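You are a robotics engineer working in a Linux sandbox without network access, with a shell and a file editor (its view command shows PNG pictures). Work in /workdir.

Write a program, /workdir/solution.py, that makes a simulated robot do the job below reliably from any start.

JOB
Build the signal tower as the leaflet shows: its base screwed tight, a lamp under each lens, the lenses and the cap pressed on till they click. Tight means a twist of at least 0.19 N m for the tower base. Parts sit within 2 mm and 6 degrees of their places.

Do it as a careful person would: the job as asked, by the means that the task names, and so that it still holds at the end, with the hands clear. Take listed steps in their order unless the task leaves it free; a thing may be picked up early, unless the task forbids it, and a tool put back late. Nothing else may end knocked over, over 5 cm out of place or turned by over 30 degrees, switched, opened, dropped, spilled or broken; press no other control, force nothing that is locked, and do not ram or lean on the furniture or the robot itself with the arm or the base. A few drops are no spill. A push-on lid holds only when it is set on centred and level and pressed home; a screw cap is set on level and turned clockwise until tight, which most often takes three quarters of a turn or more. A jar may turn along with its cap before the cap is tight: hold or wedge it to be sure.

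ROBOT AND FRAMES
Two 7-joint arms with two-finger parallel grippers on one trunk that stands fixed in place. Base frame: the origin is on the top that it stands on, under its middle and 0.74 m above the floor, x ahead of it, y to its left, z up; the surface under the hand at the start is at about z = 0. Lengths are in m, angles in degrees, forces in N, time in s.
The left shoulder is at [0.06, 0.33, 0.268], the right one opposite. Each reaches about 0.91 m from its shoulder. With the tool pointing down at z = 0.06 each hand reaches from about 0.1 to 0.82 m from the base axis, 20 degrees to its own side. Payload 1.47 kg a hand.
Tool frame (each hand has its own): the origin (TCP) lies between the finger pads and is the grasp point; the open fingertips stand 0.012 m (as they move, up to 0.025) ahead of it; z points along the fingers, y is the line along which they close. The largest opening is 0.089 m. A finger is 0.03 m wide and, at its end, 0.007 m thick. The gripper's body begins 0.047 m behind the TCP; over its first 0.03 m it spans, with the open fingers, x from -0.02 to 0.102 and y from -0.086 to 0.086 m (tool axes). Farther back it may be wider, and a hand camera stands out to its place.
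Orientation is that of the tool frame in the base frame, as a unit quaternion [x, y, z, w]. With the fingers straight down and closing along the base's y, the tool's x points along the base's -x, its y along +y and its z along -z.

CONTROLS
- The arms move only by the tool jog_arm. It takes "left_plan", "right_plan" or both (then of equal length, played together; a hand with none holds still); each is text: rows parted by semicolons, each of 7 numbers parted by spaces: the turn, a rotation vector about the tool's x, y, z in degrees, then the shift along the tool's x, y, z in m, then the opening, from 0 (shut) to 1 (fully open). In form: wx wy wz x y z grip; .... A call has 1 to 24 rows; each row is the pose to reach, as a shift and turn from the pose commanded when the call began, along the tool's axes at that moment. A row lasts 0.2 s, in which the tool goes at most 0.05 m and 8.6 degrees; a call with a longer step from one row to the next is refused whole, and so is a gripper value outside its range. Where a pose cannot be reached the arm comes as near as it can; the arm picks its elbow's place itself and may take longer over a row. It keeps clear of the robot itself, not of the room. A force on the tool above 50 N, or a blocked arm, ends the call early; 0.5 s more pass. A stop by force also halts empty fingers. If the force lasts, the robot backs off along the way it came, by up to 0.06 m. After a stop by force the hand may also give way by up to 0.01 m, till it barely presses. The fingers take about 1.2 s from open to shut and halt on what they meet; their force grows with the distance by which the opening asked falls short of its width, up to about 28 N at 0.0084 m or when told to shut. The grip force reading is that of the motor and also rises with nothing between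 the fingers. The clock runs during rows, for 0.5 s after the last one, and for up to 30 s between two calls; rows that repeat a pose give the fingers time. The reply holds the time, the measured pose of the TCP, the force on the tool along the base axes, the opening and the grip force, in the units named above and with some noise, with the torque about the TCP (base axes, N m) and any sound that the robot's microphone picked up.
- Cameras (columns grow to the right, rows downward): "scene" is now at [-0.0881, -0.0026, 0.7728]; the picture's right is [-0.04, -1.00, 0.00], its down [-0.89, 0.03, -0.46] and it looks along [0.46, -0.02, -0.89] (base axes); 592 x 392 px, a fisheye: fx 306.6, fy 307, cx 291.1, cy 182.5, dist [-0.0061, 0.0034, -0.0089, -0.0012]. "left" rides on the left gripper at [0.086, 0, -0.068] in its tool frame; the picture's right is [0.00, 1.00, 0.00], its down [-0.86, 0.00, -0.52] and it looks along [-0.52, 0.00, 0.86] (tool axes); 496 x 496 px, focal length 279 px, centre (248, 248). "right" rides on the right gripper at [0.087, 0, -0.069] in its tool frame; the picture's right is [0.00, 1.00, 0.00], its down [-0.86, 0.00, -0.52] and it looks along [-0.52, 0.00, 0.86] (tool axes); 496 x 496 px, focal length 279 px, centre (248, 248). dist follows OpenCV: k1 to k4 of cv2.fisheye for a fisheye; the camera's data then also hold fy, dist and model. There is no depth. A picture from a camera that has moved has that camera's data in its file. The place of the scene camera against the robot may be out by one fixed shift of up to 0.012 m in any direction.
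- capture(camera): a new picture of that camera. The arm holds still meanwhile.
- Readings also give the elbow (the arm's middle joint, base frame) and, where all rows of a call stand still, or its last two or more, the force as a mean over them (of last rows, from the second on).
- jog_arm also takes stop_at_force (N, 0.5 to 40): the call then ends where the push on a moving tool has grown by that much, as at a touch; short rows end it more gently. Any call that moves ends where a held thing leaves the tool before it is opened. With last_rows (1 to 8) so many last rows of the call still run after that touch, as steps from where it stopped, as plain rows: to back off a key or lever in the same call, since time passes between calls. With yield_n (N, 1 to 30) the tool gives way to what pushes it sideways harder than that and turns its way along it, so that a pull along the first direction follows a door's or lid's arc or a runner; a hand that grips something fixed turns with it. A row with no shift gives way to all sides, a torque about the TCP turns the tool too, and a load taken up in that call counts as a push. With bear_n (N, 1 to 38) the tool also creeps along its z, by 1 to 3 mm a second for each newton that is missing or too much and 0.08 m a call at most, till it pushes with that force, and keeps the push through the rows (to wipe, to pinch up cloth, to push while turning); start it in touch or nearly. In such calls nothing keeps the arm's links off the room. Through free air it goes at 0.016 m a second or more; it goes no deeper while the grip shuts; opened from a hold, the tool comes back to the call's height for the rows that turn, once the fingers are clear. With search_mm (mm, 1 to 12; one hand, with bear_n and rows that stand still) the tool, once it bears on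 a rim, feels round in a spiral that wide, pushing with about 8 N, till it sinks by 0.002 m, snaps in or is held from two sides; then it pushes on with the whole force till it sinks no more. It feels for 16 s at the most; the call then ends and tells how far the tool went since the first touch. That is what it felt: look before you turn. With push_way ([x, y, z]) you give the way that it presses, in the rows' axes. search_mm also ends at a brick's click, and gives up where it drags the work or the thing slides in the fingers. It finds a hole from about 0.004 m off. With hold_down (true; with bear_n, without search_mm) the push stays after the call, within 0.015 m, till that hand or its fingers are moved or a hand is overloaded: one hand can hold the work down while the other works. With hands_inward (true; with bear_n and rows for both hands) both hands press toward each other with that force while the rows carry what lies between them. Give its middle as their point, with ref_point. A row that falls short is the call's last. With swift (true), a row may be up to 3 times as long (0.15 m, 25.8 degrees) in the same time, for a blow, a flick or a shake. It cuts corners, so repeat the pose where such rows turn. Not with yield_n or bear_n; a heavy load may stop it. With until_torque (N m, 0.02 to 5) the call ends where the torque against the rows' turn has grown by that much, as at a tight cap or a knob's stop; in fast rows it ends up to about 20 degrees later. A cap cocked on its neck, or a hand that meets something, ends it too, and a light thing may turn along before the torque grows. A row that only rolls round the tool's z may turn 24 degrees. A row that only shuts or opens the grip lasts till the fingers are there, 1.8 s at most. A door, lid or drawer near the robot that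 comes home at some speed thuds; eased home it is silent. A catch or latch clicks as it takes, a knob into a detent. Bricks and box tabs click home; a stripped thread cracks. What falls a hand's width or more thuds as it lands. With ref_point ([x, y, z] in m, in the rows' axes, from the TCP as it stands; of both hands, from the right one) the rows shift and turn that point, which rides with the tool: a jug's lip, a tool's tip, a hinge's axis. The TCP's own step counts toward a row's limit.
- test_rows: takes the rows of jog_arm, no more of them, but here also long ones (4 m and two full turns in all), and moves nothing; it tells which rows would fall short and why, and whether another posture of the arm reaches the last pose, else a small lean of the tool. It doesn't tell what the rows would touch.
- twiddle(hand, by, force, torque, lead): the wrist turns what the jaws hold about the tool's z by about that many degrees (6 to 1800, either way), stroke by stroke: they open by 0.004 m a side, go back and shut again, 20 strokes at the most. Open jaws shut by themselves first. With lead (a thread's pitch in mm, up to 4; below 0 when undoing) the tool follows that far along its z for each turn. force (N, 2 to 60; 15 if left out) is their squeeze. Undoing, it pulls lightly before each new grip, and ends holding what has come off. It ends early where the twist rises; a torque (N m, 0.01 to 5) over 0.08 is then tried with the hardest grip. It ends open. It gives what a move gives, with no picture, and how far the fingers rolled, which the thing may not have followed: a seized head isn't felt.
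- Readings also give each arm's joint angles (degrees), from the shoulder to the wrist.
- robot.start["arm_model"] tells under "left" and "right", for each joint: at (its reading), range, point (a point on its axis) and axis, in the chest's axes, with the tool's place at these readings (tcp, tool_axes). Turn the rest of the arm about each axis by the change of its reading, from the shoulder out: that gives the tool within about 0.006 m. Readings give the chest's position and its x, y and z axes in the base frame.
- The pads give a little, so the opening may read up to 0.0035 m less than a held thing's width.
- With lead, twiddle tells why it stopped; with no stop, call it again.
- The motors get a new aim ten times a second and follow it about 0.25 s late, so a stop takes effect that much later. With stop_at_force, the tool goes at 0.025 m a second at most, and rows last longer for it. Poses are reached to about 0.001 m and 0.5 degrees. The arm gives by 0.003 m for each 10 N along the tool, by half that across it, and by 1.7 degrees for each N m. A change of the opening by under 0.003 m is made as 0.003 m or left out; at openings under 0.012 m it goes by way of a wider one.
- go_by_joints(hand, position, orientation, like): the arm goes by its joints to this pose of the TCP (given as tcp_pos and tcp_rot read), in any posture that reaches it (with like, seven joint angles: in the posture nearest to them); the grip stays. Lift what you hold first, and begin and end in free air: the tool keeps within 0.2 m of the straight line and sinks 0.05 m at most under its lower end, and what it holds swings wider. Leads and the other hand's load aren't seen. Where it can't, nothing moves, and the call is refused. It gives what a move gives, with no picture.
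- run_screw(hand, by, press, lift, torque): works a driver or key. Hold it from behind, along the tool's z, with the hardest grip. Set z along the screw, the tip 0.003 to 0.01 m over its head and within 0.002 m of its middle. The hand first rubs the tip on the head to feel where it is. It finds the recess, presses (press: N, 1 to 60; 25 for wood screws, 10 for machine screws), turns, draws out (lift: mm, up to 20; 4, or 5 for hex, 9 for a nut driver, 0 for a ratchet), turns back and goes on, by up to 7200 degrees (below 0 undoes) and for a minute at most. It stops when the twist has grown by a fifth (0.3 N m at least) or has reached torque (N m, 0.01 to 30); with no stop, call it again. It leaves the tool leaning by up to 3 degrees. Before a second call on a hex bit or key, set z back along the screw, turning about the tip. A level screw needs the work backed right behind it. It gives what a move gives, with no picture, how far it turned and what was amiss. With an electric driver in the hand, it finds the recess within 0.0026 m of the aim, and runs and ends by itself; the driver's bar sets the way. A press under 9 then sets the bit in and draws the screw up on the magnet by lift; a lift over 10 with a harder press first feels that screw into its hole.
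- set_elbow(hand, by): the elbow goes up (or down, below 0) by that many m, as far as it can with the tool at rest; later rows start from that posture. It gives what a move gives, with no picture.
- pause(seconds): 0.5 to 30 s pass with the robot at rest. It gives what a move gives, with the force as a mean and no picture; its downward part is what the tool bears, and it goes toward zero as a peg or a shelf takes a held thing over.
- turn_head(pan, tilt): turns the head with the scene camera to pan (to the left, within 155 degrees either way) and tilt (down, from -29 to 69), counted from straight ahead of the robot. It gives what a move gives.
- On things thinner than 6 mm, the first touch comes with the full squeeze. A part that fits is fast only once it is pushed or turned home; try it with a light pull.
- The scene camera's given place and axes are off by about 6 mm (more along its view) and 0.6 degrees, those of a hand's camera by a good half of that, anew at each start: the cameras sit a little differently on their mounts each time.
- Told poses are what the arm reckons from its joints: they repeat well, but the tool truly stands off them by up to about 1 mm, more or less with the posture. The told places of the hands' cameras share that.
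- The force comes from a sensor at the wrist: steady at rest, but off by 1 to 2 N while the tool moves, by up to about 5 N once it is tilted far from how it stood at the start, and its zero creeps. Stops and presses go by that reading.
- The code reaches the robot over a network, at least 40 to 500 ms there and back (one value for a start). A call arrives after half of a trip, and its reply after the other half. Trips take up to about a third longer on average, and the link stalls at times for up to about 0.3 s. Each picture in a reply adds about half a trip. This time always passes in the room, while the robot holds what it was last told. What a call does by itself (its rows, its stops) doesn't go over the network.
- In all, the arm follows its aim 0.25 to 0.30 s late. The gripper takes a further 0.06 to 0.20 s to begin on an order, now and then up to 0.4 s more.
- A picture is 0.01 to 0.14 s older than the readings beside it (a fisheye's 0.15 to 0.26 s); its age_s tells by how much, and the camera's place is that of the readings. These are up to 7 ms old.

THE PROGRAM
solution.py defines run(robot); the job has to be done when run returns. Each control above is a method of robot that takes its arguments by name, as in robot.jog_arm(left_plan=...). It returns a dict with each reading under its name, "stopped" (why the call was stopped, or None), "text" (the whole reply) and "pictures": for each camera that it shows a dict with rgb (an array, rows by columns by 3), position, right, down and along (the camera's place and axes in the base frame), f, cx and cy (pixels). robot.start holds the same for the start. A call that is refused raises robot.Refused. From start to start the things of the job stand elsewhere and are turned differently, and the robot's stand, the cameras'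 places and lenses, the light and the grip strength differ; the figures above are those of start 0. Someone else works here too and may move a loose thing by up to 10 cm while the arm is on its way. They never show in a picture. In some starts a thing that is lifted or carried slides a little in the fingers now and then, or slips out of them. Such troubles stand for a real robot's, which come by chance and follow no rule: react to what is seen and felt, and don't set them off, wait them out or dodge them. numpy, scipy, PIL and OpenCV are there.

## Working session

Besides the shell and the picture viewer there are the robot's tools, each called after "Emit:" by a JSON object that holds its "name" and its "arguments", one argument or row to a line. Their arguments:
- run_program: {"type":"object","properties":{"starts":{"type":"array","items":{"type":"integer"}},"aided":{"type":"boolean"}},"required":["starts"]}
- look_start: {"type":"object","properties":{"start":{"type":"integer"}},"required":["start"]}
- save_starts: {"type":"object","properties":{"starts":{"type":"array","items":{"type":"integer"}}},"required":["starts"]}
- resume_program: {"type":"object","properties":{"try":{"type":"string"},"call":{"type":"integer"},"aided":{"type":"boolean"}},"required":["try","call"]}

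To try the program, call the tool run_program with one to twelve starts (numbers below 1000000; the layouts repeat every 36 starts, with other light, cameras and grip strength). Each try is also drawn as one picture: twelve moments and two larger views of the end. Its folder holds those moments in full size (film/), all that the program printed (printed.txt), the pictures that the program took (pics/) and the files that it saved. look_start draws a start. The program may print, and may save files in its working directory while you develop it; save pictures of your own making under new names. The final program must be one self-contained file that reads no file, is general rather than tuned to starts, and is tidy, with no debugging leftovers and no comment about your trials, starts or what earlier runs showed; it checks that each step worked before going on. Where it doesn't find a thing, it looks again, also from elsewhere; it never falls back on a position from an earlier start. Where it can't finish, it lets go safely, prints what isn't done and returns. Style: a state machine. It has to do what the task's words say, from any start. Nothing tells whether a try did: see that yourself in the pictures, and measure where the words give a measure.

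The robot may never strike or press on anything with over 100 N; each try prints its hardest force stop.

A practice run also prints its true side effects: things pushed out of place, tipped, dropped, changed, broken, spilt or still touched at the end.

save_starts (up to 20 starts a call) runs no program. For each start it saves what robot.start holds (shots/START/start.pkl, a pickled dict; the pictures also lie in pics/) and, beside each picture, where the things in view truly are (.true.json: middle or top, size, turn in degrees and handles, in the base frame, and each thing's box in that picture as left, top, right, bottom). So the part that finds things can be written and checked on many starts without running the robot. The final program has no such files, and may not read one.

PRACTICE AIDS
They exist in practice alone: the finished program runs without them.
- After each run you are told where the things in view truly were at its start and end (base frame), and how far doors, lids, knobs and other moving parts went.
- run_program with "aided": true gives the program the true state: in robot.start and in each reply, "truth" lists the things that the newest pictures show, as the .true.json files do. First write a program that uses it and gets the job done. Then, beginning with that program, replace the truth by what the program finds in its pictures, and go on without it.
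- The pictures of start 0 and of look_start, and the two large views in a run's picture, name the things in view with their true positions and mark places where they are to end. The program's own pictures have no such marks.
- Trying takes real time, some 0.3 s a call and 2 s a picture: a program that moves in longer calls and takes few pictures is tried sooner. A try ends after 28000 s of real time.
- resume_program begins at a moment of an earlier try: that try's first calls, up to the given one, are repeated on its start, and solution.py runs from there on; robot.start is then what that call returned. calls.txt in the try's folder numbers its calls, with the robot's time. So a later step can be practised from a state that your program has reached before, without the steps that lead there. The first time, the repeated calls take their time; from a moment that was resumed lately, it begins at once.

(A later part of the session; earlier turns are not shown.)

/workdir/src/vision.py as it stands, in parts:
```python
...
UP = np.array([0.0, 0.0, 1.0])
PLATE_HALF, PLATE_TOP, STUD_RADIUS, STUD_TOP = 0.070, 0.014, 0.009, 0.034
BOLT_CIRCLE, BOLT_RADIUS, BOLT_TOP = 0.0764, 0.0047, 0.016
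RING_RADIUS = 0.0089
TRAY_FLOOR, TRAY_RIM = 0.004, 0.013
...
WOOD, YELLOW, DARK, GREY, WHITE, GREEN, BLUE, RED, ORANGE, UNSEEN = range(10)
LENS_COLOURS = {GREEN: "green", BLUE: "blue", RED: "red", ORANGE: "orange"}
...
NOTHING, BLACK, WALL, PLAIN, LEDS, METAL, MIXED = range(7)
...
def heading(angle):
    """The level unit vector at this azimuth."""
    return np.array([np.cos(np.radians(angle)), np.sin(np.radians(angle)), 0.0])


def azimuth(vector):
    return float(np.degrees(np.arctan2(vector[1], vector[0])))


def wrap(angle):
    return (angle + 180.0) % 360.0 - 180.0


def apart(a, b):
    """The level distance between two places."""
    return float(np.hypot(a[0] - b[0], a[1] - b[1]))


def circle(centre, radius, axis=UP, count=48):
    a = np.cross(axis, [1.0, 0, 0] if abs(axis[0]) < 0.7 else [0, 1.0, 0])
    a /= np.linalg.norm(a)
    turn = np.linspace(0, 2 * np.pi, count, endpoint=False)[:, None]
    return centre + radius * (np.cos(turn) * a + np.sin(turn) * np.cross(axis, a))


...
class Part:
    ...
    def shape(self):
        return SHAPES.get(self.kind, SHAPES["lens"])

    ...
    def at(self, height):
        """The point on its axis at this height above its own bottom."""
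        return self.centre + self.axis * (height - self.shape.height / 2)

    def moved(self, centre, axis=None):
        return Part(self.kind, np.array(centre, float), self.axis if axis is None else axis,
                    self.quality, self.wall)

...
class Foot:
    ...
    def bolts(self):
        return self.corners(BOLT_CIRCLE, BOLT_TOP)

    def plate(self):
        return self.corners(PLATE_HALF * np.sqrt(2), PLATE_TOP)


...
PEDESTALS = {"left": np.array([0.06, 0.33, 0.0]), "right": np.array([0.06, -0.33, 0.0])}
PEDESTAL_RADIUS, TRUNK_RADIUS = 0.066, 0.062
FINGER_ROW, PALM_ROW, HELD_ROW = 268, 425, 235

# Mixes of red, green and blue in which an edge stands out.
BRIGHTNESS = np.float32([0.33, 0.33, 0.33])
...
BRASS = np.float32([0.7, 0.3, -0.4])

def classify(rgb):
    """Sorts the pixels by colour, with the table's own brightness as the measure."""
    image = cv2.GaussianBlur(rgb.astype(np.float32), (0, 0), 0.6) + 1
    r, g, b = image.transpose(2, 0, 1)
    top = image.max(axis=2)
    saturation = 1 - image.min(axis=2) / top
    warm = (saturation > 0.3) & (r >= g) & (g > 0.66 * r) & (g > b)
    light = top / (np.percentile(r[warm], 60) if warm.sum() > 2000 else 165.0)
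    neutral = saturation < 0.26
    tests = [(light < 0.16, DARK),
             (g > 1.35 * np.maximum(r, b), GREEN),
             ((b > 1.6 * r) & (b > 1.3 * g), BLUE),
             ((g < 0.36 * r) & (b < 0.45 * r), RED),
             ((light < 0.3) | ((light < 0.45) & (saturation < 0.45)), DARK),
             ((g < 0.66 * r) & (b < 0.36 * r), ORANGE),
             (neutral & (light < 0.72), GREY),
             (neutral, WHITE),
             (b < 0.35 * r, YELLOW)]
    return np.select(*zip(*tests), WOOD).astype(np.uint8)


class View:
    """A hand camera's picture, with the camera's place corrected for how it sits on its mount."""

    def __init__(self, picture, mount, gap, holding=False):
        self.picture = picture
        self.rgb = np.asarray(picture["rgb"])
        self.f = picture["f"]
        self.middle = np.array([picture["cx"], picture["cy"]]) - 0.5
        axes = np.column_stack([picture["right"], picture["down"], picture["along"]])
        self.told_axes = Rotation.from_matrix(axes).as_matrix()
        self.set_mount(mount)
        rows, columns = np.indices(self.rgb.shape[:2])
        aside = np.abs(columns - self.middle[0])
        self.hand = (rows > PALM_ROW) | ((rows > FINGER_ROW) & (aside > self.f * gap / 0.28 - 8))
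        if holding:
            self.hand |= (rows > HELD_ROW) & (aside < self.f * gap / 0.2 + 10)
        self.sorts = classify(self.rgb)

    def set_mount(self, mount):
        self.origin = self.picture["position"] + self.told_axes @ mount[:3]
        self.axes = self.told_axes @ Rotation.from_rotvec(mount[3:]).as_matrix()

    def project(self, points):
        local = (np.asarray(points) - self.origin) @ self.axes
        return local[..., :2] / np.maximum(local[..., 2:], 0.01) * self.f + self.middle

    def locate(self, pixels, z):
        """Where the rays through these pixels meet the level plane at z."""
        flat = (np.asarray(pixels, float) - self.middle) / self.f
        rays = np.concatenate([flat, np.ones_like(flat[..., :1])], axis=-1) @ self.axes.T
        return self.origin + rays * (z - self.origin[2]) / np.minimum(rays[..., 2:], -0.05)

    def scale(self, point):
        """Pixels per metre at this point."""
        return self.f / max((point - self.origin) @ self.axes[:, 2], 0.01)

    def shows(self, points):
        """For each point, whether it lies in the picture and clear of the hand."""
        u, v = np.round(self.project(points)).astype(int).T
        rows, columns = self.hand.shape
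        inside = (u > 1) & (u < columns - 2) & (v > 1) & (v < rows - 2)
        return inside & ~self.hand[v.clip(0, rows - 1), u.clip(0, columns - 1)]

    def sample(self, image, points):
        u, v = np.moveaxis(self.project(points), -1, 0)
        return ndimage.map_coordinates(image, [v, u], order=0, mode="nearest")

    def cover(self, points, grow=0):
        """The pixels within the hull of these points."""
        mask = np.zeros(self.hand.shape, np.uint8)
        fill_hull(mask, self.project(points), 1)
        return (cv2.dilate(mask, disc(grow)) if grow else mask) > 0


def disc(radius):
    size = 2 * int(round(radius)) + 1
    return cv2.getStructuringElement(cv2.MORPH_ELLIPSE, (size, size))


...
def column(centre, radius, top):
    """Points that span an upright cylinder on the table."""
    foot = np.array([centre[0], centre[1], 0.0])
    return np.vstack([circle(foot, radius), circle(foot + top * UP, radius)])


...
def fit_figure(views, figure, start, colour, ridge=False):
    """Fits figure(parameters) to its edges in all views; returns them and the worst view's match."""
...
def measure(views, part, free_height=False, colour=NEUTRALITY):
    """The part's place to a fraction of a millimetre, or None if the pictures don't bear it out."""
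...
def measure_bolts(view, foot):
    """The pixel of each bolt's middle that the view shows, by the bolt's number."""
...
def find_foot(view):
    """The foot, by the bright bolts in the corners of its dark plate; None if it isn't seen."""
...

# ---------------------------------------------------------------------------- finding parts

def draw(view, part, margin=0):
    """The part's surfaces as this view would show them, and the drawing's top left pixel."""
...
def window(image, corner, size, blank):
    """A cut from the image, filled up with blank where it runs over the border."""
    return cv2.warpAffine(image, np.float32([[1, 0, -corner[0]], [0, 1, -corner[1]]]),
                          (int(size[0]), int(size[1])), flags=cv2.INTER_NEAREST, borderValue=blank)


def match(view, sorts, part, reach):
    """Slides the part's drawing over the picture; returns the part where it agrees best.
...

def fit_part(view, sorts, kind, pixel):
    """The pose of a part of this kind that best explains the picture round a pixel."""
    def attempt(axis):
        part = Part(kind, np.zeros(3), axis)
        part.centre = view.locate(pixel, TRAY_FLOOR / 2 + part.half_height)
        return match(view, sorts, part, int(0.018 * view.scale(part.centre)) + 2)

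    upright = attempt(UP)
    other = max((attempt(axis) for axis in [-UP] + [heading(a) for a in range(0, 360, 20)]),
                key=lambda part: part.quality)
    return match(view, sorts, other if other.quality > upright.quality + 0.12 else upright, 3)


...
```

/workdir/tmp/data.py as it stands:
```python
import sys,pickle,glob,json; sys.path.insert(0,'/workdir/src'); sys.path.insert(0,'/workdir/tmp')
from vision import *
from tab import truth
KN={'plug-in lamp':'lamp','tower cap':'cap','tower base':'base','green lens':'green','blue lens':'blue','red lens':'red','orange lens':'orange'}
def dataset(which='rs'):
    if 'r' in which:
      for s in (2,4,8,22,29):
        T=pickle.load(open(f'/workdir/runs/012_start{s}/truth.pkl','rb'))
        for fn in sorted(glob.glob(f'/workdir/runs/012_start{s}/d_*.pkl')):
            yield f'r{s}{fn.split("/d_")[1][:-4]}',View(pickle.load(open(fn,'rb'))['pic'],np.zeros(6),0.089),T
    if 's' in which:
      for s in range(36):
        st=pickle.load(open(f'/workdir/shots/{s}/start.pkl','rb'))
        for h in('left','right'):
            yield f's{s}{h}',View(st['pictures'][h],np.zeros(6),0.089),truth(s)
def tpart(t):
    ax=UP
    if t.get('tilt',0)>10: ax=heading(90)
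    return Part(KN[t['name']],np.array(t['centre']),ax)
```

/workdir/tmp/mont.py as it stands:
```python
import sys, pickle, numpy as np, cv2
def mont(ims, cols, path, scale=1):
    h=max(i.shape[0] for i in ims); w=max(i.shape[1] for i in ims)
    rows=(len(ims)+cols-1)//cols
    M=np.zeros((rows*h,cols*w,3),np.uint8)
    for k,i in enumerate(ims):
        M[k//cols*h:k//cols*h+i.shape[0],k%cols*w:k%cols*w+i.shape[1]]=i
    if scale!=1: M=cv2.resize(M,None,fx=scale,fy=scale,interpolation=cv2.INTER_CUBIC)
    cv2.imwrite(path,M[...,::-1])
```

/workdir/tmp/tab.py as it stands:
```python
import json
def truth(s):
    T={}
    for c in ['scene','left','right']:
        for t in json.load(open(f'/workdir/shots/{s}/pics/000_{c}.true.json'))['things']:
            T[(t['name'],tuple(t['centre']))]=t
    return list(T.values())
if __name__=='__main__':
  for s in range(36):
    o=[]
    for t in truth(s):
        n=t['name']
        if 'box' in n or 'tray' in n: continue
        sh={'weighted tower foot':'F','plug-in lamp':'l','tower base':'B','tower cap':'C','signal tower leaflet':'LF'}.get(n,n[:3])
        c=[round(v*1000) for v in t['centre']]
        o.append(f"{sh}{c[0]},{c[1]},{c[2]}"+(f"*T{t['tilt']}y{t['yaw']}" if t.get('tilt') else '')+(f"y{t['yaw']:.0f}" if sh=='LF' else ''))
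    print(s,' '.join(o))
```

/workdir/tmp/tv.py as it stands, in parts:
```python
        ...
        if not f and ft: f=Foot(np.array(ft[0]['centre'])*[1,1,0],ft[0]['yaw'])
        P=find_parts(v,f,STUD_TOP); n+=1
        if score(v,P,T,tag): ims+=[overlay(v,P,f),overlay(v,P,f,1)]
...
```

View /workdir/tmp/a.png

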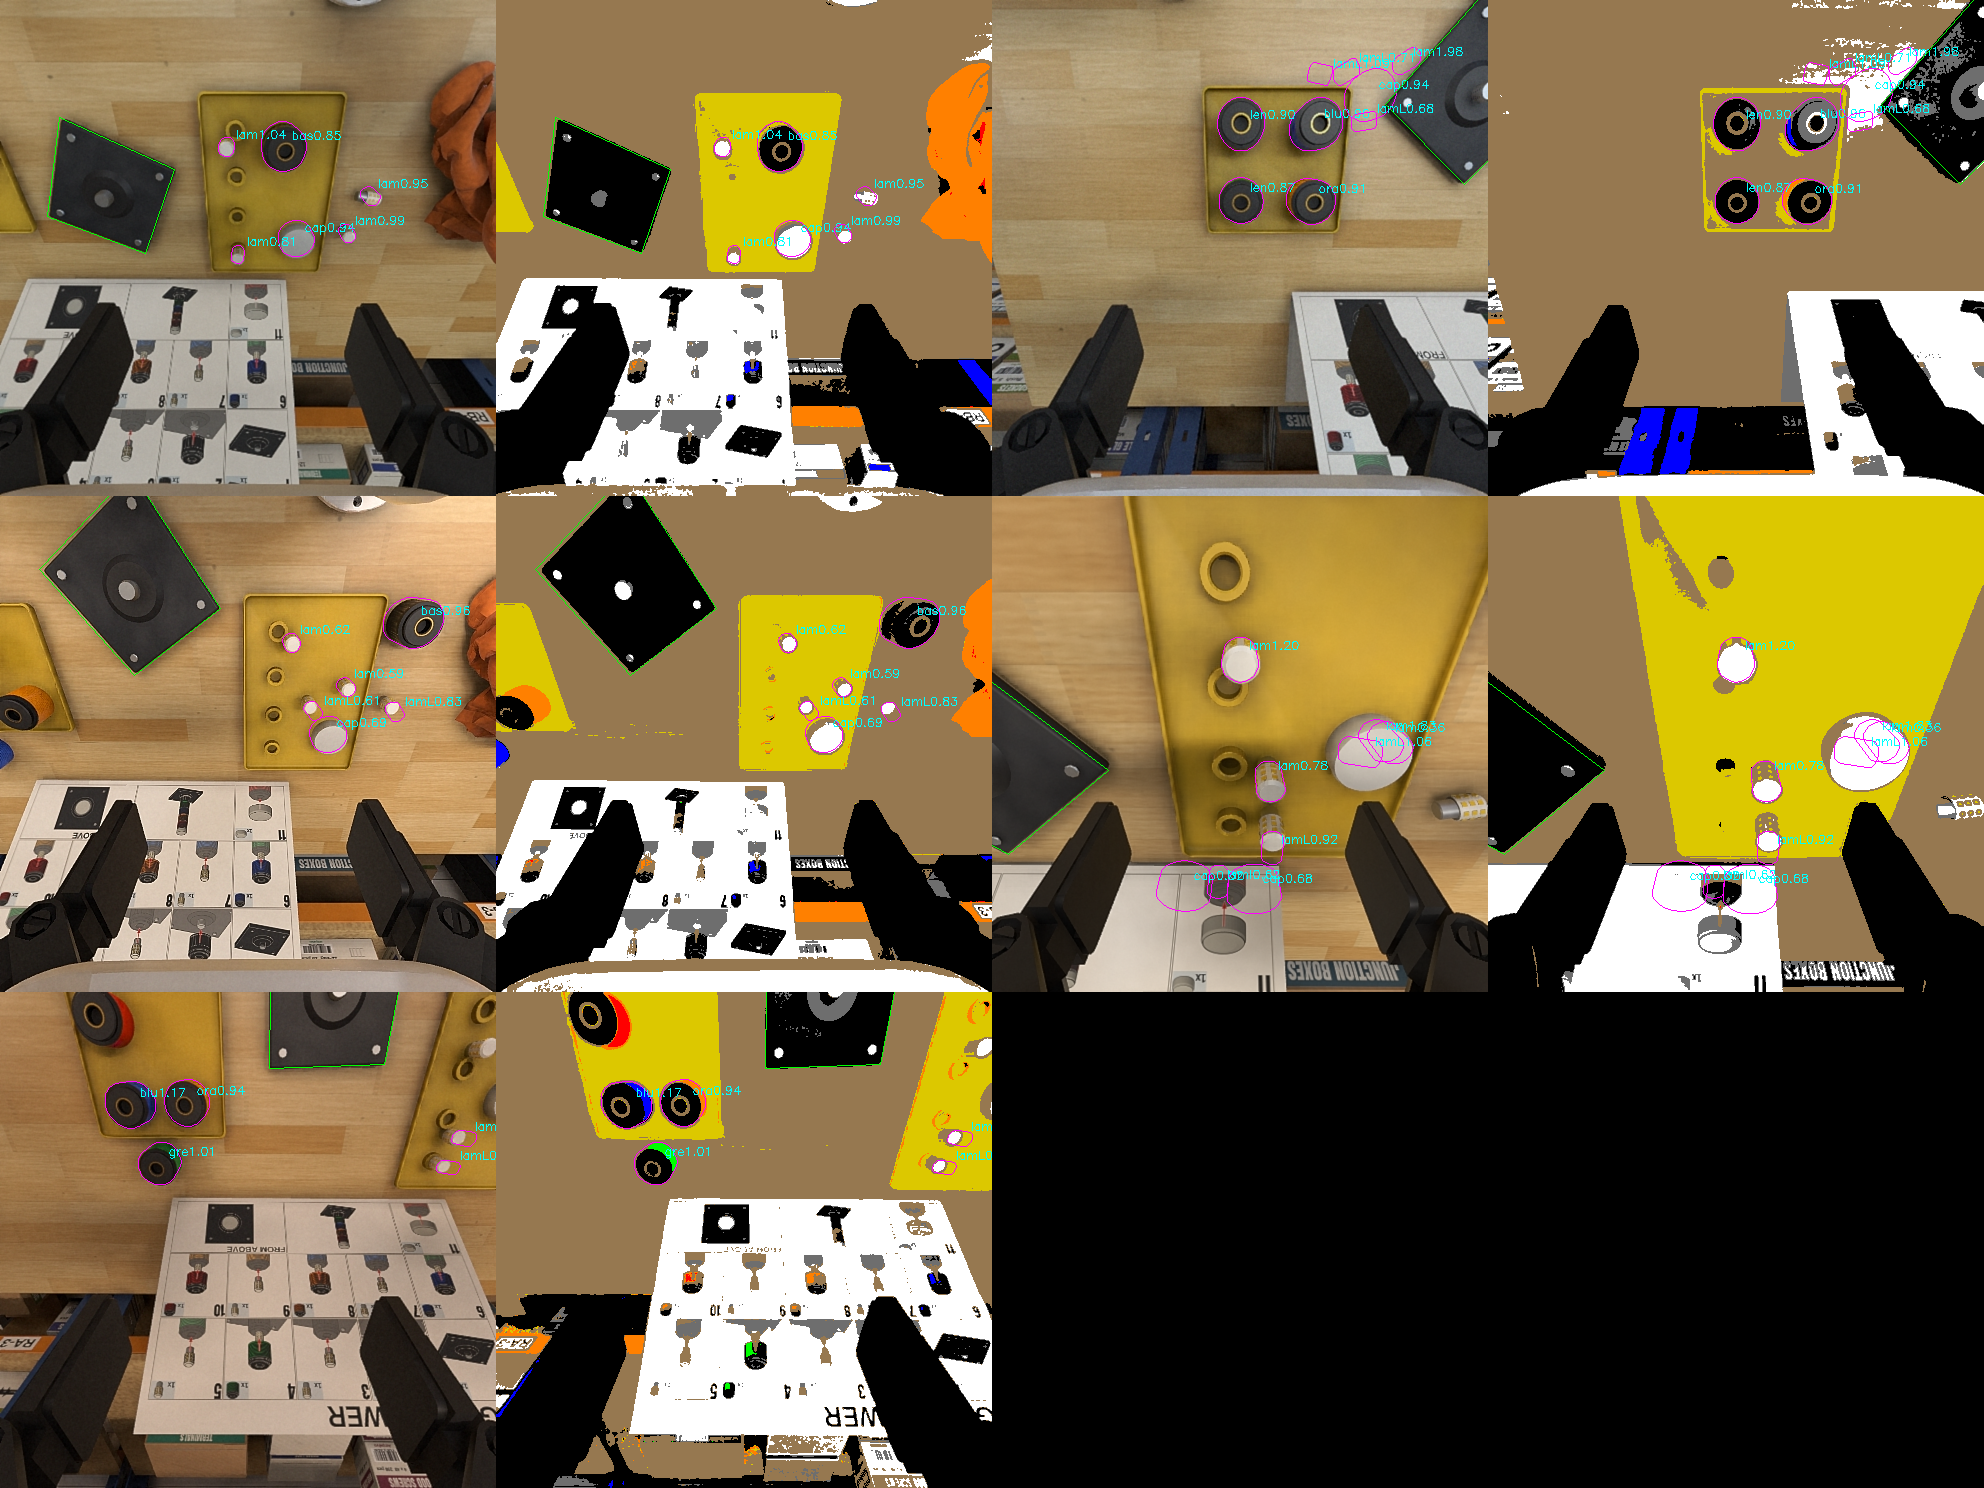

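```bash
cd /workdir && python3 - <<'E'
s=open('src/vision.py').read()
a=s.index('def classify(rgb)');b=s.index('class View:')
s=s[:a]+'''def balance(rgb):
    """Takes the camera's colour cast out, with the table's wood as the measure."""
    image = rgb.astype(np.float32) + 1
    tint = (image / image[..., :1])[:FINGER_ROW:2, ::2].reshape(-1, 3)
    wood = (np.abs(tint - WOOD_TINT) < [1, 0.13, 0.17]).all(axis=1)
    if wood.sum() > 1000:
        image *= np.clip(WOOD_TINT / np.median(tint[wood], axis=0), 0.88, 1.12)
    return image


def classify(image):
    """Sorts the pixels by colour, with the table's own brightness as the measure."""
    image = cv2.GaussianBlur(image, (0, 0), 0.6)
    r, g, b = image.transpose(2, 0, 1)
    top = image.max(axis=2)
    saturation = 1 - image.min(axis=2) / top
    warm = (saturation > 0.3) & (r >= g) & (g > 0.66 * r) & (g > b)
    light = top / (np.percentile(r[warm], 60) if warm.sum() > 2000 else 165.0)
    neutral = saturation < 0.26
    tests = [(light < 0.16, DARK),
             (g > 1.25 * np.maximum(r, b), GREEN),
             ((b > 1.5 * r) & (b > 1.25 * g), BLUE),
             ((g < 0.36 * r) & (b < 0.45 * r), RED),
             ((light < 0.3) | ((light < 0.45) & (saturation < 0.45)), DARK),
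             ((g < 0.66 * r) & (b < 0.36 * r), ORANGE),
             (neutral & (light < 0.72), GREY),
             (neutral, WHITE),
             (b < 0.37 * r, YELLOW)]
    return np.select(*zip(*tests), WOOD).astype(np.uint8)


'''+s[b:]
s=s.replace('self.rgb = np.asarray(picture["rgb"])','self.rgb = balance(np.asarray(picture["rgb"]))')
s=s.replace("# Mixes of red","WOOD_TINT = np.float32([1.0, 0.79, 0.57])\n\n# Mixes of red")
s=s.replace('''    def cover(self, points''','''    def share(self, sorts, points):
        """The share of the shown points whose pixels are of these sorts."""
        points = points[self.shows(points)]
        return np.isin(self.sample(self.sorts, points), sorts).mean() if len(points) else 0.0

    def cover(self, points''')
a=s.index('def fit_part(view');
s=s[:a]+'''def find_circles(view, image, z, edges, hidden):
    """The middles of level circles at this height, best first, each with a score up to 1.

    Each edge is a radius, negative where the image is darker inside it than outside.
    """
    step = 0.001
    reach = int(1.3 * (view.origin[2] - z) / step)
    corner = np.r_[view.origin[:2] - reach * step, z]
    span = np.float32([[0, 0], [1, 0], [1, 1], [0, 1]]) * 20 + reach
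    warp = cv2.getPerspectiveTransform(
        span, view.project(corner + np.c_[span, np.zeros(4)] * step).astype(np.float32))
    flags = cv2.INTER_LINEAR | cv2.WARP_INVERSE_MAP
    level = cv2.GaussianBlur(cv2.warpPerspective(image, warp, (2 * reach,) * 2, flags=flags), (0, 0), 0.8)
    shown = cv2.warpPerspective(np.uint8(~hidden), warp, (2 * reach,) * 2, flags=flags)
    slopes = np.gradient(level)
    weight = cv2.erode(shown, disc(2)) / np.sqrt(slopes[0] ** 2 + slopes[1] ** 2 + 0.03 ** 2)

    half = int(np.abs(edges).max() / step) + 3
    offsets = np.mgrid[-half:half + 1, -half:half + 1]
    distance = np.hypot(*offsets) + 1e-6
    rims = [np.exp(-((distance - abs(edge) / step) / 0.8) ** 2) for edge in edges]
    inward = -sum(np.sign(edge) * rim / rim.sum() for edge, rim in zip(edges, rims)) / len(edges)
    scores = sum(cv2.filter2D(slope * weight, -1, np.float32(inward * offset / distance))
                 for slope, offset in zip(slopes, offsets))
    peaks = np.argwhere((scores > 0.55) & (scores == cv2.dilate(scores, np.ones((15, 15)))))
    return sorted(((scores[row, col], corner + np.array([col, row, 0]) * step) for row, col in peaks),
                  key=lambda found: -found[0])


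def rings(centre, *radii):
    return np.vstack([circle(centre, radius, count=24) for radius in radii])


def find_upright(view, hidden):
    """The parts that stand upright, by their round tops."""
    red, _, blue = np.log(view.rgb + 20).transpose(2, 0, 1)
    neutrality = blue - 0.7 * red
    searches = (("lens", red, (-RING_RADIUS + 0.0016, RING_RADIUS + 0.0016), (0.013, 0.017), (DARK, GREY)),
                ("cap", neutrality, (0.0245,), (0.004, 0.011, 0.019), (GREY, WHITE)),
                ("lamp", neutrality, (0.0085,), (0.002, 0.005), (GREY, WHITE)))
    parts = []
    for kind, image, edges, face, sorts in searches:
        part = Part(kind, np.zeros(3))
        half = part.half_height
        for score, top in find_circles(view, image, TRAY_FLOOR / 2 + 2 * half, edges, hidden):
            part = Part(kind, top - half * UP, quality=score)
            if (view.share(sorts, rings(top, *face)) > 0.8
                    and view.share((WHITE,), rings(top, part.shape.radius + 0.006)) < 0.4
                    and all(apart(top, other.centre) > other.shape.radius + 0.005 for other in parts)):
                parts.append(part)
    return parts


def fit_fallen(view, sorts, kind, pixel):
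    """The fallen part of this kind that best explains the picture round a pixel."""
    def attempt(axis):
        part = Part(kind, np.zeros(3), axis)
        part.centre = view.locate(pixel, TRAY_FLOOR / 2 + part.half_height)
        return match(view, sorts, part, int(0.015 * view.scale(part.centre)) + 2)

    def best(parts):
        return max(parts, key=lambda part: part.quality)

    part = best([attempt(heading(angle)) for angle in range(0, 360, 20)])
    part = best([match(view, sorts, part.moved(part.centre, heading(azimuth(part.axis) + turn)), 3)
                 for turn in range(-16, 17, 4)])
    return best([part, attempt(-UP)])


def stands_free(view, sorts, part):
    """Whether the part is seen whole, with mostly table or tray round it."""
    if not view.shows(part.outline()).all():
        return False
    size = view.scale(part.centre)
    halo = view.cover(part.outline(), 0.012 * size) & ~view.cover(part.outline(), 0.004 * size)
    around = sorts[halo & (sorts != UNSEEN)]
    return len(around) > 0.5 * halo.sum() and np.isin(around, (WOOD, YELLOW)).mean() > 0.8


def find_fallen(view, sorts):
    """The parts that lie on their sides or stand on their heads."""
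    parts = []
    searches = (("lens", (DARK, GREEN, BLUE, RED, ORANGE), 0.016),
                ("cap", (GREY, WHITE), 0.012), ("lamp", (GREY, WHITE), 0.007))
    for kind, own, radius in searches:
        size = radius * view.f / view.origin[2]
        share = cv2.GaussianBlur(np.float32(np.isin(sorts, own)), (0, 0), 0.6 * size)
        share *= cv2.blur(np.float32(np.isin(sorts, own)), (int(8 * size),) * 2) < 0.35
        for _ in range(4):
            _, peak, _, pixel = cv2.minMaxLoc(share)
            if peak < 0.35:
                break
            cv2.circle(share, pixel, int(3 * size), 0, -1)
            part = fit_fallen(view, sorts, kind, pixel)
            if part.quality > (0.5 if kind == "lamp" else 0.25) and stands_free(view, sorts, part):
                parts.append(part)
                sorts[view.cover(part.outline(), 3)] = UNSEEN
    return parts


def find_parts(view, fixtures, foot):
    """All loose parts that the view shows; fixtures are the outlines of known other things."""
    rows, columns = np.indices(view.hand.shape)
    places = view.locate(np.dstack([columns, rows]), 0.02)
    hidden = view.hand | (places[..., 0] > 0.62) | (np.abs(places[..., 1]) > 0.68)
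    hidden |= np.linalg.norm(places - view.origin, axis=2) > 2.0 * view.origin[2]
    for outline in fixtures:
        hidden |= view.cover(outline, 2)
    parts = find_upright(view, hidden)

    sorts = view.sorts.copy()
    if foot:
        sorts[view.cover(foot.plate(), 3) & np.isin(sorts, (DARK, GREY))] = WOOD
        for bolt in foot.bolts():
            hidden |= view.cover(circle(bolt, BOLT_RADIUS + 0.003), 1)
    for part in parts:
        hidden |= view.cover(part.outline(), 0.004 * view.scale(part.centre))
    sorts[hidden] = UNSEEN
    parts += find_fallen(view, sorts)

    for part in parts:
        if part.family == "socket":
            others = [other for other in parts if other is not part]
            part.wall = see_wall(view, part, others)
            part.kind = wall_kind(part.wall)
    return parts


def see_wall(view, part, others):
    """The area in square millimetres that the view shows of each sort on the part's wall."""
    sorts = np.where(view.hand, UNSEEN, view.sorts).astype(np.uint8)
    for other in others:
        if np.linalg.norm(other.centre - view.origin) < np.linalg.norm(part.centre - view.origin):
            sorts[view.cover(other.outline(), 2)] = UNSEEN
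    drawing, corner = draw(view, part)
    size = 0.001 * view.scale(part.centre)
    wall = cv2.erode(np.uint8(drawing == WALL), disc(1.5 * size), borderValue=0) > 0
    counts = np.bincount(window(sorts, corner, drawing.shape[::-1], UNSEEN)[wall], minlength=10)
    return counts / size ** 2


def wall_kind(wall):
    """Tells the base and the lenses apart by what is seen of their wall; "lens" if too little."""
    sort = max(LENS_COLOURS, key=lambda s: wall[s] * (2 if s == RED else 1))
    seen = wall[:UNSEEN].sum()
    if wall[sort] > max(25, 0.25 * seen):
        return LENS_COLOURS[sort]
    return "base" if seen > 120 else "lens"
'''
open('src/vision.py','w').write(s)
s=open('tmp/tv.py').read()
s=s.replace("P=find_parts(v,f,STUD_TOP)","P=find_parts(v,fixtures(T,f),f)")
s=s.replace("Q={}","""Q={}
def fixtures(T,f):
    o=[column((0,0),TRUNK_RADIUS,.15)]+[column(p,PEDESTAL_RADIUS,.15) for p in PEDESTALS.values()]
    if f: o.append(column(f.centre,.012,STUD_TOP))
    for t in T:
        if 'leaflet' in t['name']:
            x,y,_=t['centre']; o.append(np.array([[x+dx,y+dy,z] for dx,z in((-.1,0),(.1,0),(.1,.265)) for dy in(-.215,.215)]))
    return o""")
open('tmp/tv.py','w').write(s)
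E
cd tmp; export OMP_NUM_THREADS=1; (python3 tv.py s > s.txt &) ; python3 tv.py r; sleep 5; cat s.txt
```

```text
r2left_f2 ['WRONG red->red [-0.3 -1.   0. ] q1.09 visTrue']
r2left_p1 ['MISS lamp']
r2left_s0 ['MISS lamp', 'FALSE lamp [312.5 365.6  18. ] q0.64']
r2left_s1 ['WRONG lamp->lamp [0. 0. 1.] q0.62 visTrue']
r2left_s2 ['MISS lamp', 'FALSE lamp [310.8 358.1  18. ] q0.73']
r2right_f2 ['MISS lamp']
r2right_p1 ['WRONG blue->blue [-0. -0. -1.] q0.93 visTrue']
r2right_s0 ['FALSE lamp [ 362.  -525.4   18. ] q0.66', 'FALSE lamp [ 409.  -523.4   18. ] q0.57', 'FALSE lamp [ 409.  -555.4   18. ] q0.57', 'FALSE lamp [ 390.  -524.4   18. ] q0.57']
r4left_p0 ['FALSE lamp [405.5 307.5  18. ] q0.56']
r4left_p2 ['WRONG lamp->lamp [0. 0. 1.] q0.57 visTrue']
r4left_s0 ['WRONG lamp->lamp [0. 0. 1.] q0.61 visTrue', 'FALSE lamp [400.7 319.1  18. ] q0.65']
r4left_s1 ['WRONG lamp->lamp [0. 0. 1.] q0.57 visTrue']
r4right_s0 ['FALSE lamp [ 408.6 -566.2   18. ] q0.65']
r8right_s0 ['FALSE lamp [ 370.9 -479.8   18. ] q0.69', 'FALSE lamp [ 361.9 -500.8   18. ] q0.57', 'FALSE lamp [ 408.9 -531.8   18. ] q0.55']
r22left_p2 ['FALSE lamp [378.3 305.2  18. ] q0.59']
r22left_p5 ['MISS lamp', 'FALSE lamp [375.8 317.1  18. ] q0.59']
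r22left_s1 ['FALSE orange [203.7 407.   24. ] q1.28']
r22left_s2 ['WRONG cap->lamp [0. 1. 0.] q1.71 visFalse']
r22right_f2 ['FALSE lamp [251.4 220.2  11. ] q0.58']
r22right_p1 ['WRONG blue->blue [ 1.  -0.2  0. ] q0.87 visTrue']
r29left_f2 ['WRONG orange->orange [-0. -1.  0.] q0.98 visTrue']
r29left_p4 ['MISS lamp', 'FALSE lamp [423.5 317.3  11. ] q0.88']
r29left_s1 ['FALSE orange [201.2 407.8  24. ] q1.26']
r29right_s0 ['FALSE lamp [ 409.5 -565.    18. ] q0.56']
0.6931735255501487 110 {'red': (21, [0.68, 0.88, 0.96]), 'lamp': (106, [0.57, 0.81, 0.96]), 'base': (21, [0.63, 0.93, 0.96]), 'cap': (28, [0.58, 0.8, 0.96]), 'green': (20, [0.63, 0.87, 0.95]), 'blue': (19, [0.68, 0.74, 0.94]), 'orange': (26, [0.68, 0.86, 0.94])}
s1left BAD FOOT
s2left ['MISS lamp', 'FALSE lamp [319.2 366.8  18. ] q0.63']
s4left ['WRONG lamp->lamp [0. 0. 1.] q0.66 visTrue']
s13right ['FALSE lamp [ 526.  -523.7   18. ] q0.67', 'FALSE lamp [ 579.  -522.7   18. ] q0.61']
s19right ['FALSE lamp [216.6 -35.7  11. ] q0.71']
s22left ['WRONG lamp->lamp [0. 0. 1.] q0.58 visTrue']
s32left ['WRONG lamp->lamp [0. 0. 1.] q0.63 visTrue']
s35left ['WRONG lamp->lamp [0. 0. 1.] q0.70 visTrue']
0.6229544281959534 72 {'lamp': (121, [0.56, 0.95, 0.97]), 'cap': (37, [0.61, 0.94, 0.98]), 'green': (30, [0.57, 0.91, 0.95]), 'orange': (30, [0.75, 0.91, 0.95]), 'base': (7, [0.6, 0.73, 0.96]), 'blue': (15, [0.6, 0.92, 0.95]), 'red': (16, [0.59, 0.87, 0.96])}
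```

```bash
cd /workdir && python3 - <<'E'
s=open('src/vision.py').read()
s=s.replace("def find_circles(view, image, z, edges, hidden):","def find_circles(view, image, z, edges, hidden, least):")
s=s.replace("(scores > 0.55)","(scores > least)")
s=s.replace('''    searches = (("lens", red, (-RING_RADIUS + 0.0016, RING_RADIUS + 0.0016), (0.013, 0.017), (DARK, GREY)),
                ("cap", neutrality, (0.0245,), (0.004, 0.011, 0.019), (GREY, WHITE)),
                ("lamp", neutrality, (0.0085,), (0.002, 0.005), (GREY, WHITE)))
    parts = []
    for kind, image, edges, face, sorts in searches:''','''    ring = (-RING_RADIUS + 0.0016, RING_RADIUS + 0.0016)
    searches = (("lens", red, ring, 0.45, (0.013, 0.017), (DARK, GREY)),
                ("cap", neutrality, (0.0245,), 0.55, (0.004, 0.011, 0.019), (GREY, WHITE)),
                ("lamp", neutrality, (0.0085,), 0.76, (0.002, 0.005), (GREY, WHITE)))
    parts = []
    for kind, image, edges, least, face, sorts in searches:''')
s=s.replace("2 * half, edges, hidden):","2 * half, edges, hidden, least):")
open('src/vision.py','w').write(s)
E
cd tmp; export OMP_NUM_THREADS=1; (python3 tv.py s > s.txt &) ; python3 tv.py r; sleep 5; cat s.txt;  python3 tv.py rs r2left_f2 r2right_p1 r22right_p1 r29left_f2 r29left_p4 r2left_s0 r4left_s0 >/dev/null
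```

```text
r2left_f2 ['WRONG red->red [-0.3 -1.   0. ] q1.09 visTrue']
r2left_p1 ['MISS lamp']
r2left_s2 ['MISS lamp']
r2right_f2 ['MISS lamp']
r2right_p1 ['WRONG blue->blue [-0. -0. -1.] q0.93 visTrue']
r22left_s1 ['FALSE orange [203.7 407.   24. ] q1.28']
r22left_s2 ['WRONG cap->lamp [0. 1. 0.] q1.71 visFalse']
r22right_f2 ['FALSE lamp [251.4 220.2  11. ] q0.58']
r22right_p1 ['WRONG blue->blue [ 1.  -0.2  0. ] q0.87 visTrue']
r29left_f2 ['WRONG orange->orange [-0. -1.  0.] q0.98 visTrue']
r29left_p4 ['MISS lamp', 'FALSE lamp [423.5 317.3  11. ] q0.88']
r29left_s1 ['FALSE orange [201.2 407.8  24. ] q1.26']
0.7608850023963235 110 {'red': (22, [0.53, 0.86, 0.96]), 'lamp': (102, [0.76, 0.91, 0.97]), 'base': (21, [0.63, 0.93, 0.96]), 'cap': (28, [0.58, 0.8, 0.96]), 'green': (20, [0.63, 0.87, 0.95]), 'blue': (19, [0.68, 0.74, 0.94]), 'orange': (26, [0.68, 0.86, 0.94])}
s1left BAD FOOT
s19right ['FALSE lamp [216.6 -35.7  11. ] q0.71']
0.8349698748853471 72 {'lamp': (118, [0.78, 0.96, 0.97]), 'cap': (37, [0.61, 0.94, 0.98]), 'green': (32, [0.45, 0.82, 0.95]), 'orange': (30, [0.75, 0.91, 0.95]), 'base': (7, [0.6, 0.73, 0.96]), 'blue': (15, [0.6, 0.92, 0.95]), 'red': (16, [0.59, 0.87, 0.96])}
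```

View /workdir/tmp/a.png

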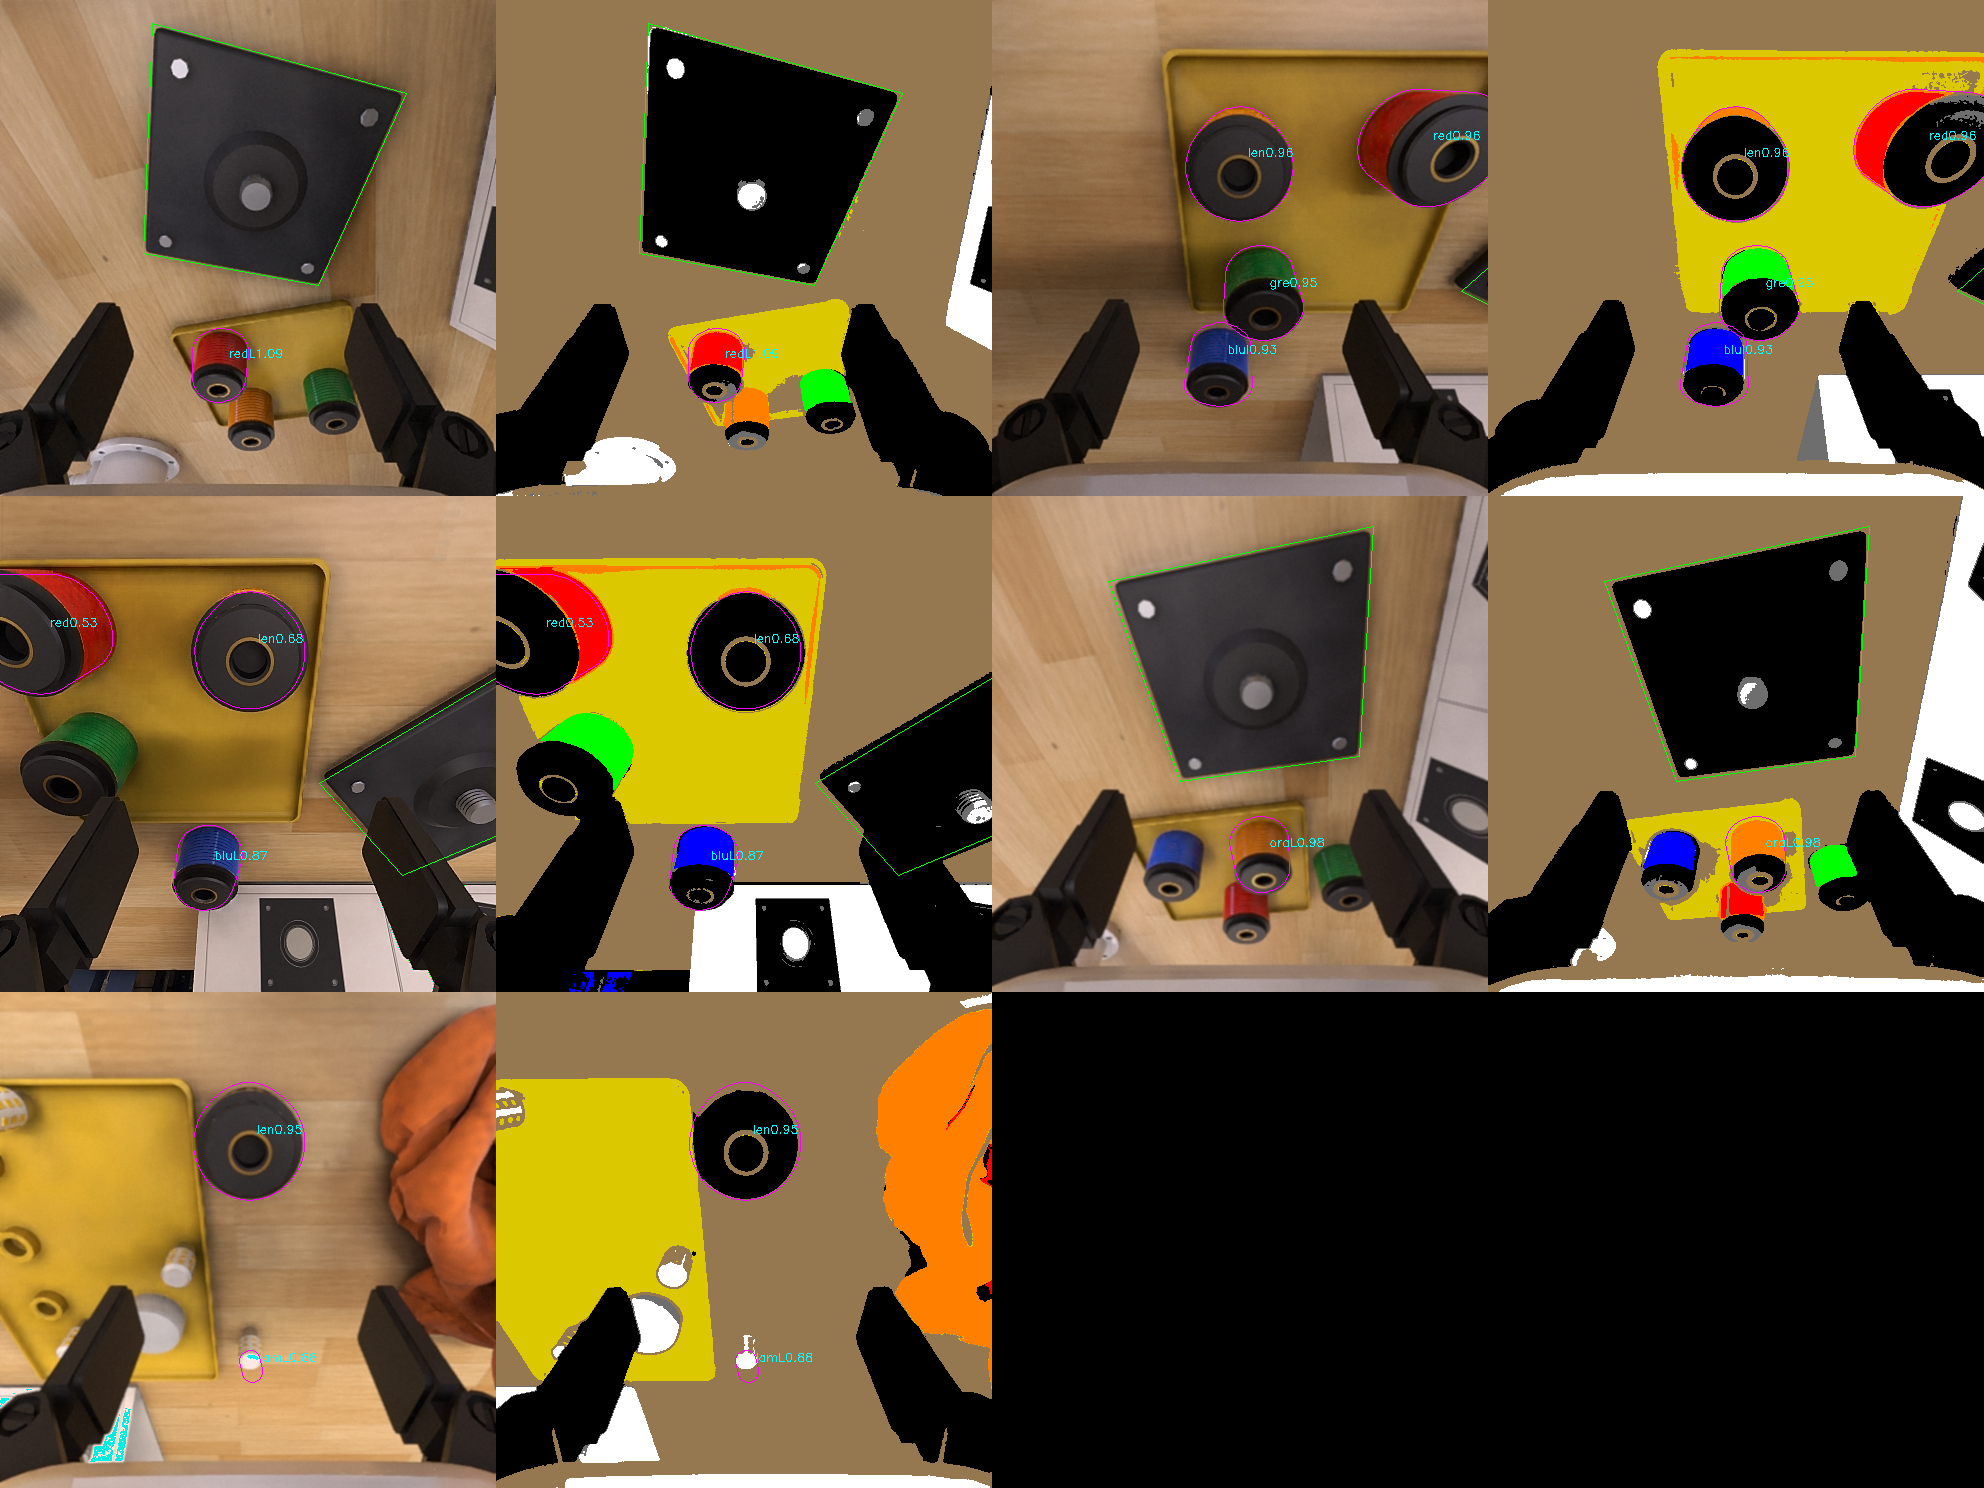

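```bash
cd /workdir && python3 - <<'E'
s=open('src/vision.py').read()
s=s.replace("axis=2) > 2.0 * view.origin[2]","axis=2) > 1.5 * view.origin[2]")
s=s.replace('''# ---------------------------------------------------------------------------- finding parts
''','''def calibrate(views):
    """How the camera sits on its mount, from several views of the foot's bolts.

    Returns the correction and the foot, or None if the views don't agree.
    """
    feet = [find_foot(view) for view in views]
    if sum(foot is not None for foot in feet) < 3:
        return None
    first = next(foot for foot in feet if foot)
    sightings = []
    for view, foot in zip(views, feet):
        if foot:
            foot.turn = first.turn + wrap(4 * (foot.turn - first.turn)) / 4
            sightings += [(view, number, pixel) for number, pixel in measure_bolts(view, foot).items()]

    def errors(v):
        for view in views:
            view.set_mount(v[:6])
        bolts = Foot(np.r_[v[6:8], 0], v[8]).bolts()
        misses = [view.project(bolts[number]) - pixel for view, number, pixel in sightings]
        return np.r_[np.concatenate(misses), 0.3 * v[:6] / MOUNT_SPREAD]

    fit = least_squares(errors, np.r_[np.zeros(6), first.centre[:2], first.turn], loss="soft_l1",
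                        f_scale=0.5, x_scale=np.r_[MOUNT_SPREAD, 0.003, 0.003, 1])
    if np.sqrt(np.mean(fit.fun[:-6] ** 2)) > 0.9:
        return None
    return fit.x[:6], Foot(np.r_[fit.x[6:8], 0], fit.x[8])


# ---------------------------------------------------------------------------- finding parts
''')
s=s.replace("WOOD_TINT = np","MOUNT_SPREAD = np.array([0.003] * 3 + [0.006] * 3)       # shift in m, turn in radians\nWOOD_TINT = np")
open('src/vision.py','w').write(s)
E
cat > tmp/dims.py <<'E'
from data import *
np.set_printoptions(suppress=True,precision=2,linewidth=220)
R={}
for s in (2,4,8,22,29):
    T=pickle.load(open(f'/workdir/runs/012_start{s}/truth.pkl','rb'))
    for h in('left','right'):
        L=lambda pat,m:[View(pickle.load(open(fn,'rb'))['pic'],m,0.089) for fn in sorted(glob.glob(f'/workdir/runs/012_start{s}/d_{h}_{pat}*.pkl'))]
        V=L('f',np.zeros(6))+L('s0',np.zeros(6)); m,F=calibrate(V)
        ft=[t for t in T if 'foot' in t['name']][0]
        v,q=fit_figure(V[:4],lambda v:circle(F.centre+[v[0],v[1],.034+v[2]],.008+v[3]),np.zeros(4),BRIGHTNESS)
        print(s,h,m[:3]*1000,np.degrees(m[3:]),'foot',(F.centre[:2]-ft['centre'][:2])*1000,'stud',v*1000,q)
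        V=L('p',m)+L('f',m)
        for t in T:
            if t['name'] not in KN or t['tilt']>10: continue
            p=tpart(t); top=p.at(p.shape.height)
            vs=[v for v in V if v.shows(p.outline()).all() and np.linalg.norm(top-v.origin)<1.45*(v.origin-top)[2]]
            if len(vs)<2 or max(np.linalg.norm(a.origin-b.origin) for a in vs for b in vs)<.06: continue
            r0={'socket':RING_RADIUS,'lamp':.0085,'cap':.0245}[p.family]
            col=BRASS if p.family=='socket' else np.float32([-.5,0,1])
            v,q=fit_figure(vs,lambda v:circle(top+v[:3],r0+v[3]),np.zeros(4),col,ridge=p.family=='socket')
            R.setdefault(p.family,[]).append(np.r_[v*1000,q,len(vs),top[2]*1000])
for k in R: print(k);print(np.array(R[k]));print('mean',np.mean(R[k],0))
E
cd tmp; python3 dims.py
```

```text
2 left [ 3.69 -0.31  1.26] [-0.07 -0.06 -0.06] foot [0.35 0.83] stud [ 0.06 -0.02  0.25  0.65] 0.6527777777777778
2 right [-1.31 -0.55 -3.34] [-0.22  0.27 -0.11] foot [-1.75  0.34] stud [0.18 0.   0.07 0.72] 0.5416666666666666
4 left [-0.52 -1.82 -2.85] [ 0.06 -0.15 -0.21] foot [ 0.43 -1.29] stud [ 0.26 -0.09 -0.17  0.8 ] 0.4305555555555556
4 right [-2.18 -2.02 -2.08] [-0.2  -0.01  0.17] foot [-0.93  0.2 ] stud [ 0.14 -0.    0.12  0.64] 0.5277777777777778
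8 left [-0.06 -1.86 -5.8 ] [0.01 0.23 0.  ] foot [1.6  0.84] stud [ 0.12 -0.06  0.02  0.56] 0.7361111111111112
8 right [ 0.33 -1.62 -0.07] [-0.04  0.02 -0.24] foot [-0.61  0.87] stud [0.13 0.01 0.46 0.69] 0.4444444444444444
22 left [ 0.86 -0.11  2.99] [ 0.28 -0.04  0.05] foot [-0.33 -0.08] stud [-0.1  -0.    0.49  0.58] 0.5833333333333334
22 right [-0.64  1.43  8.53] [-0.04 -0.16 -0.07] foot [ 0.14 -0.72] stud [0.12 0.04 0.06 0.55] 0.8055555555555556
29 left [-1.28  3.36  2.03] [-0.13  0.04 -0.13] foot [ 0.74 -0.5 ] stud [0.28 0.02 0.23 0.8 ] 0.6944444444444444
29 right [-1.83  0.19  2.16] [ 0.33 -0.27  0.13] foot [1.25 1.08] stud [ 0.16 -0.12  0.19  0.57] 0.7222222222222222
lamp
[[ 0.93  0.46 -2.16  0.63  0.97  2.   36.  ]
 [ 0.46  0.49 -2.35  0.56  0.9   3.   32.  ]
 [ 0.9   0.46 -2.49  0.67  0.99  2.   36.  ]
 [ 1.35  0.18 -2.29  0.67  0.86  2.   36.  ]
 [ 1.59  0.53 -4.17  0.82  0.49  2.   36.  ]
 [ 1.04  0.26  1.44  0.36  0.22  2.   32.  ]
 [ 0.7   0.05 -0.93  0.49  0.97  2.   36.  ]
 [ 0.9   0.72 -1.87  0.56  0.96  3.   36.  ]
 [ 0.61  0.68 -2.31  0.56  0.93  4.   32.  ]
 [-0.54  0.14 -2.8   0.62  0.81  4.   36.  ]
 [ 0.28 -0.4  -1.85  0.65  0.86  2.   32.  ]]
mean [ 0.75  0.32 -1.98  0.6   0.81  2.55 34.55]
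socket
[[ 0.99  0.45  0.07  0.23  1.    2.   44.  ]
 [-1.18  0.08  0.53  0.2   1.    2.   48.  ]
 [-0.6   0.72  0.38  0.23  1.    2.   48.  ]
 [-0.53  0.61  0.25  0.22  1.    2.   48.  ]
 [-0.77  1.09  0.51  0.23  1.    2.   48.  ]
 [-0.65  1.19  0.19  0.24  1.    2.   48.  ]]
mean [-0.46  0.69  0.32  0.22  1.    2.   47.33]
cap
[[ 1.    0.59 -2.29 -0.83  0.69  3.   24.  ]
 [ 1.73 -0.22 -2.05 -0.74  0.81  3.   24.  ]
 [-0.01  0.72 -2.07 -0.05  0.51  2.   24.  ]
 [-0.76  0.6  -5.    0.41  0.43  2.   24.  ]
 [ 0.45 -0.83 -1.53 -0.77  0.6   3.   24.  ]]
mean [ 0.48  0.17 -2.59 -0.4   0.61  2.6  24.  ]
```

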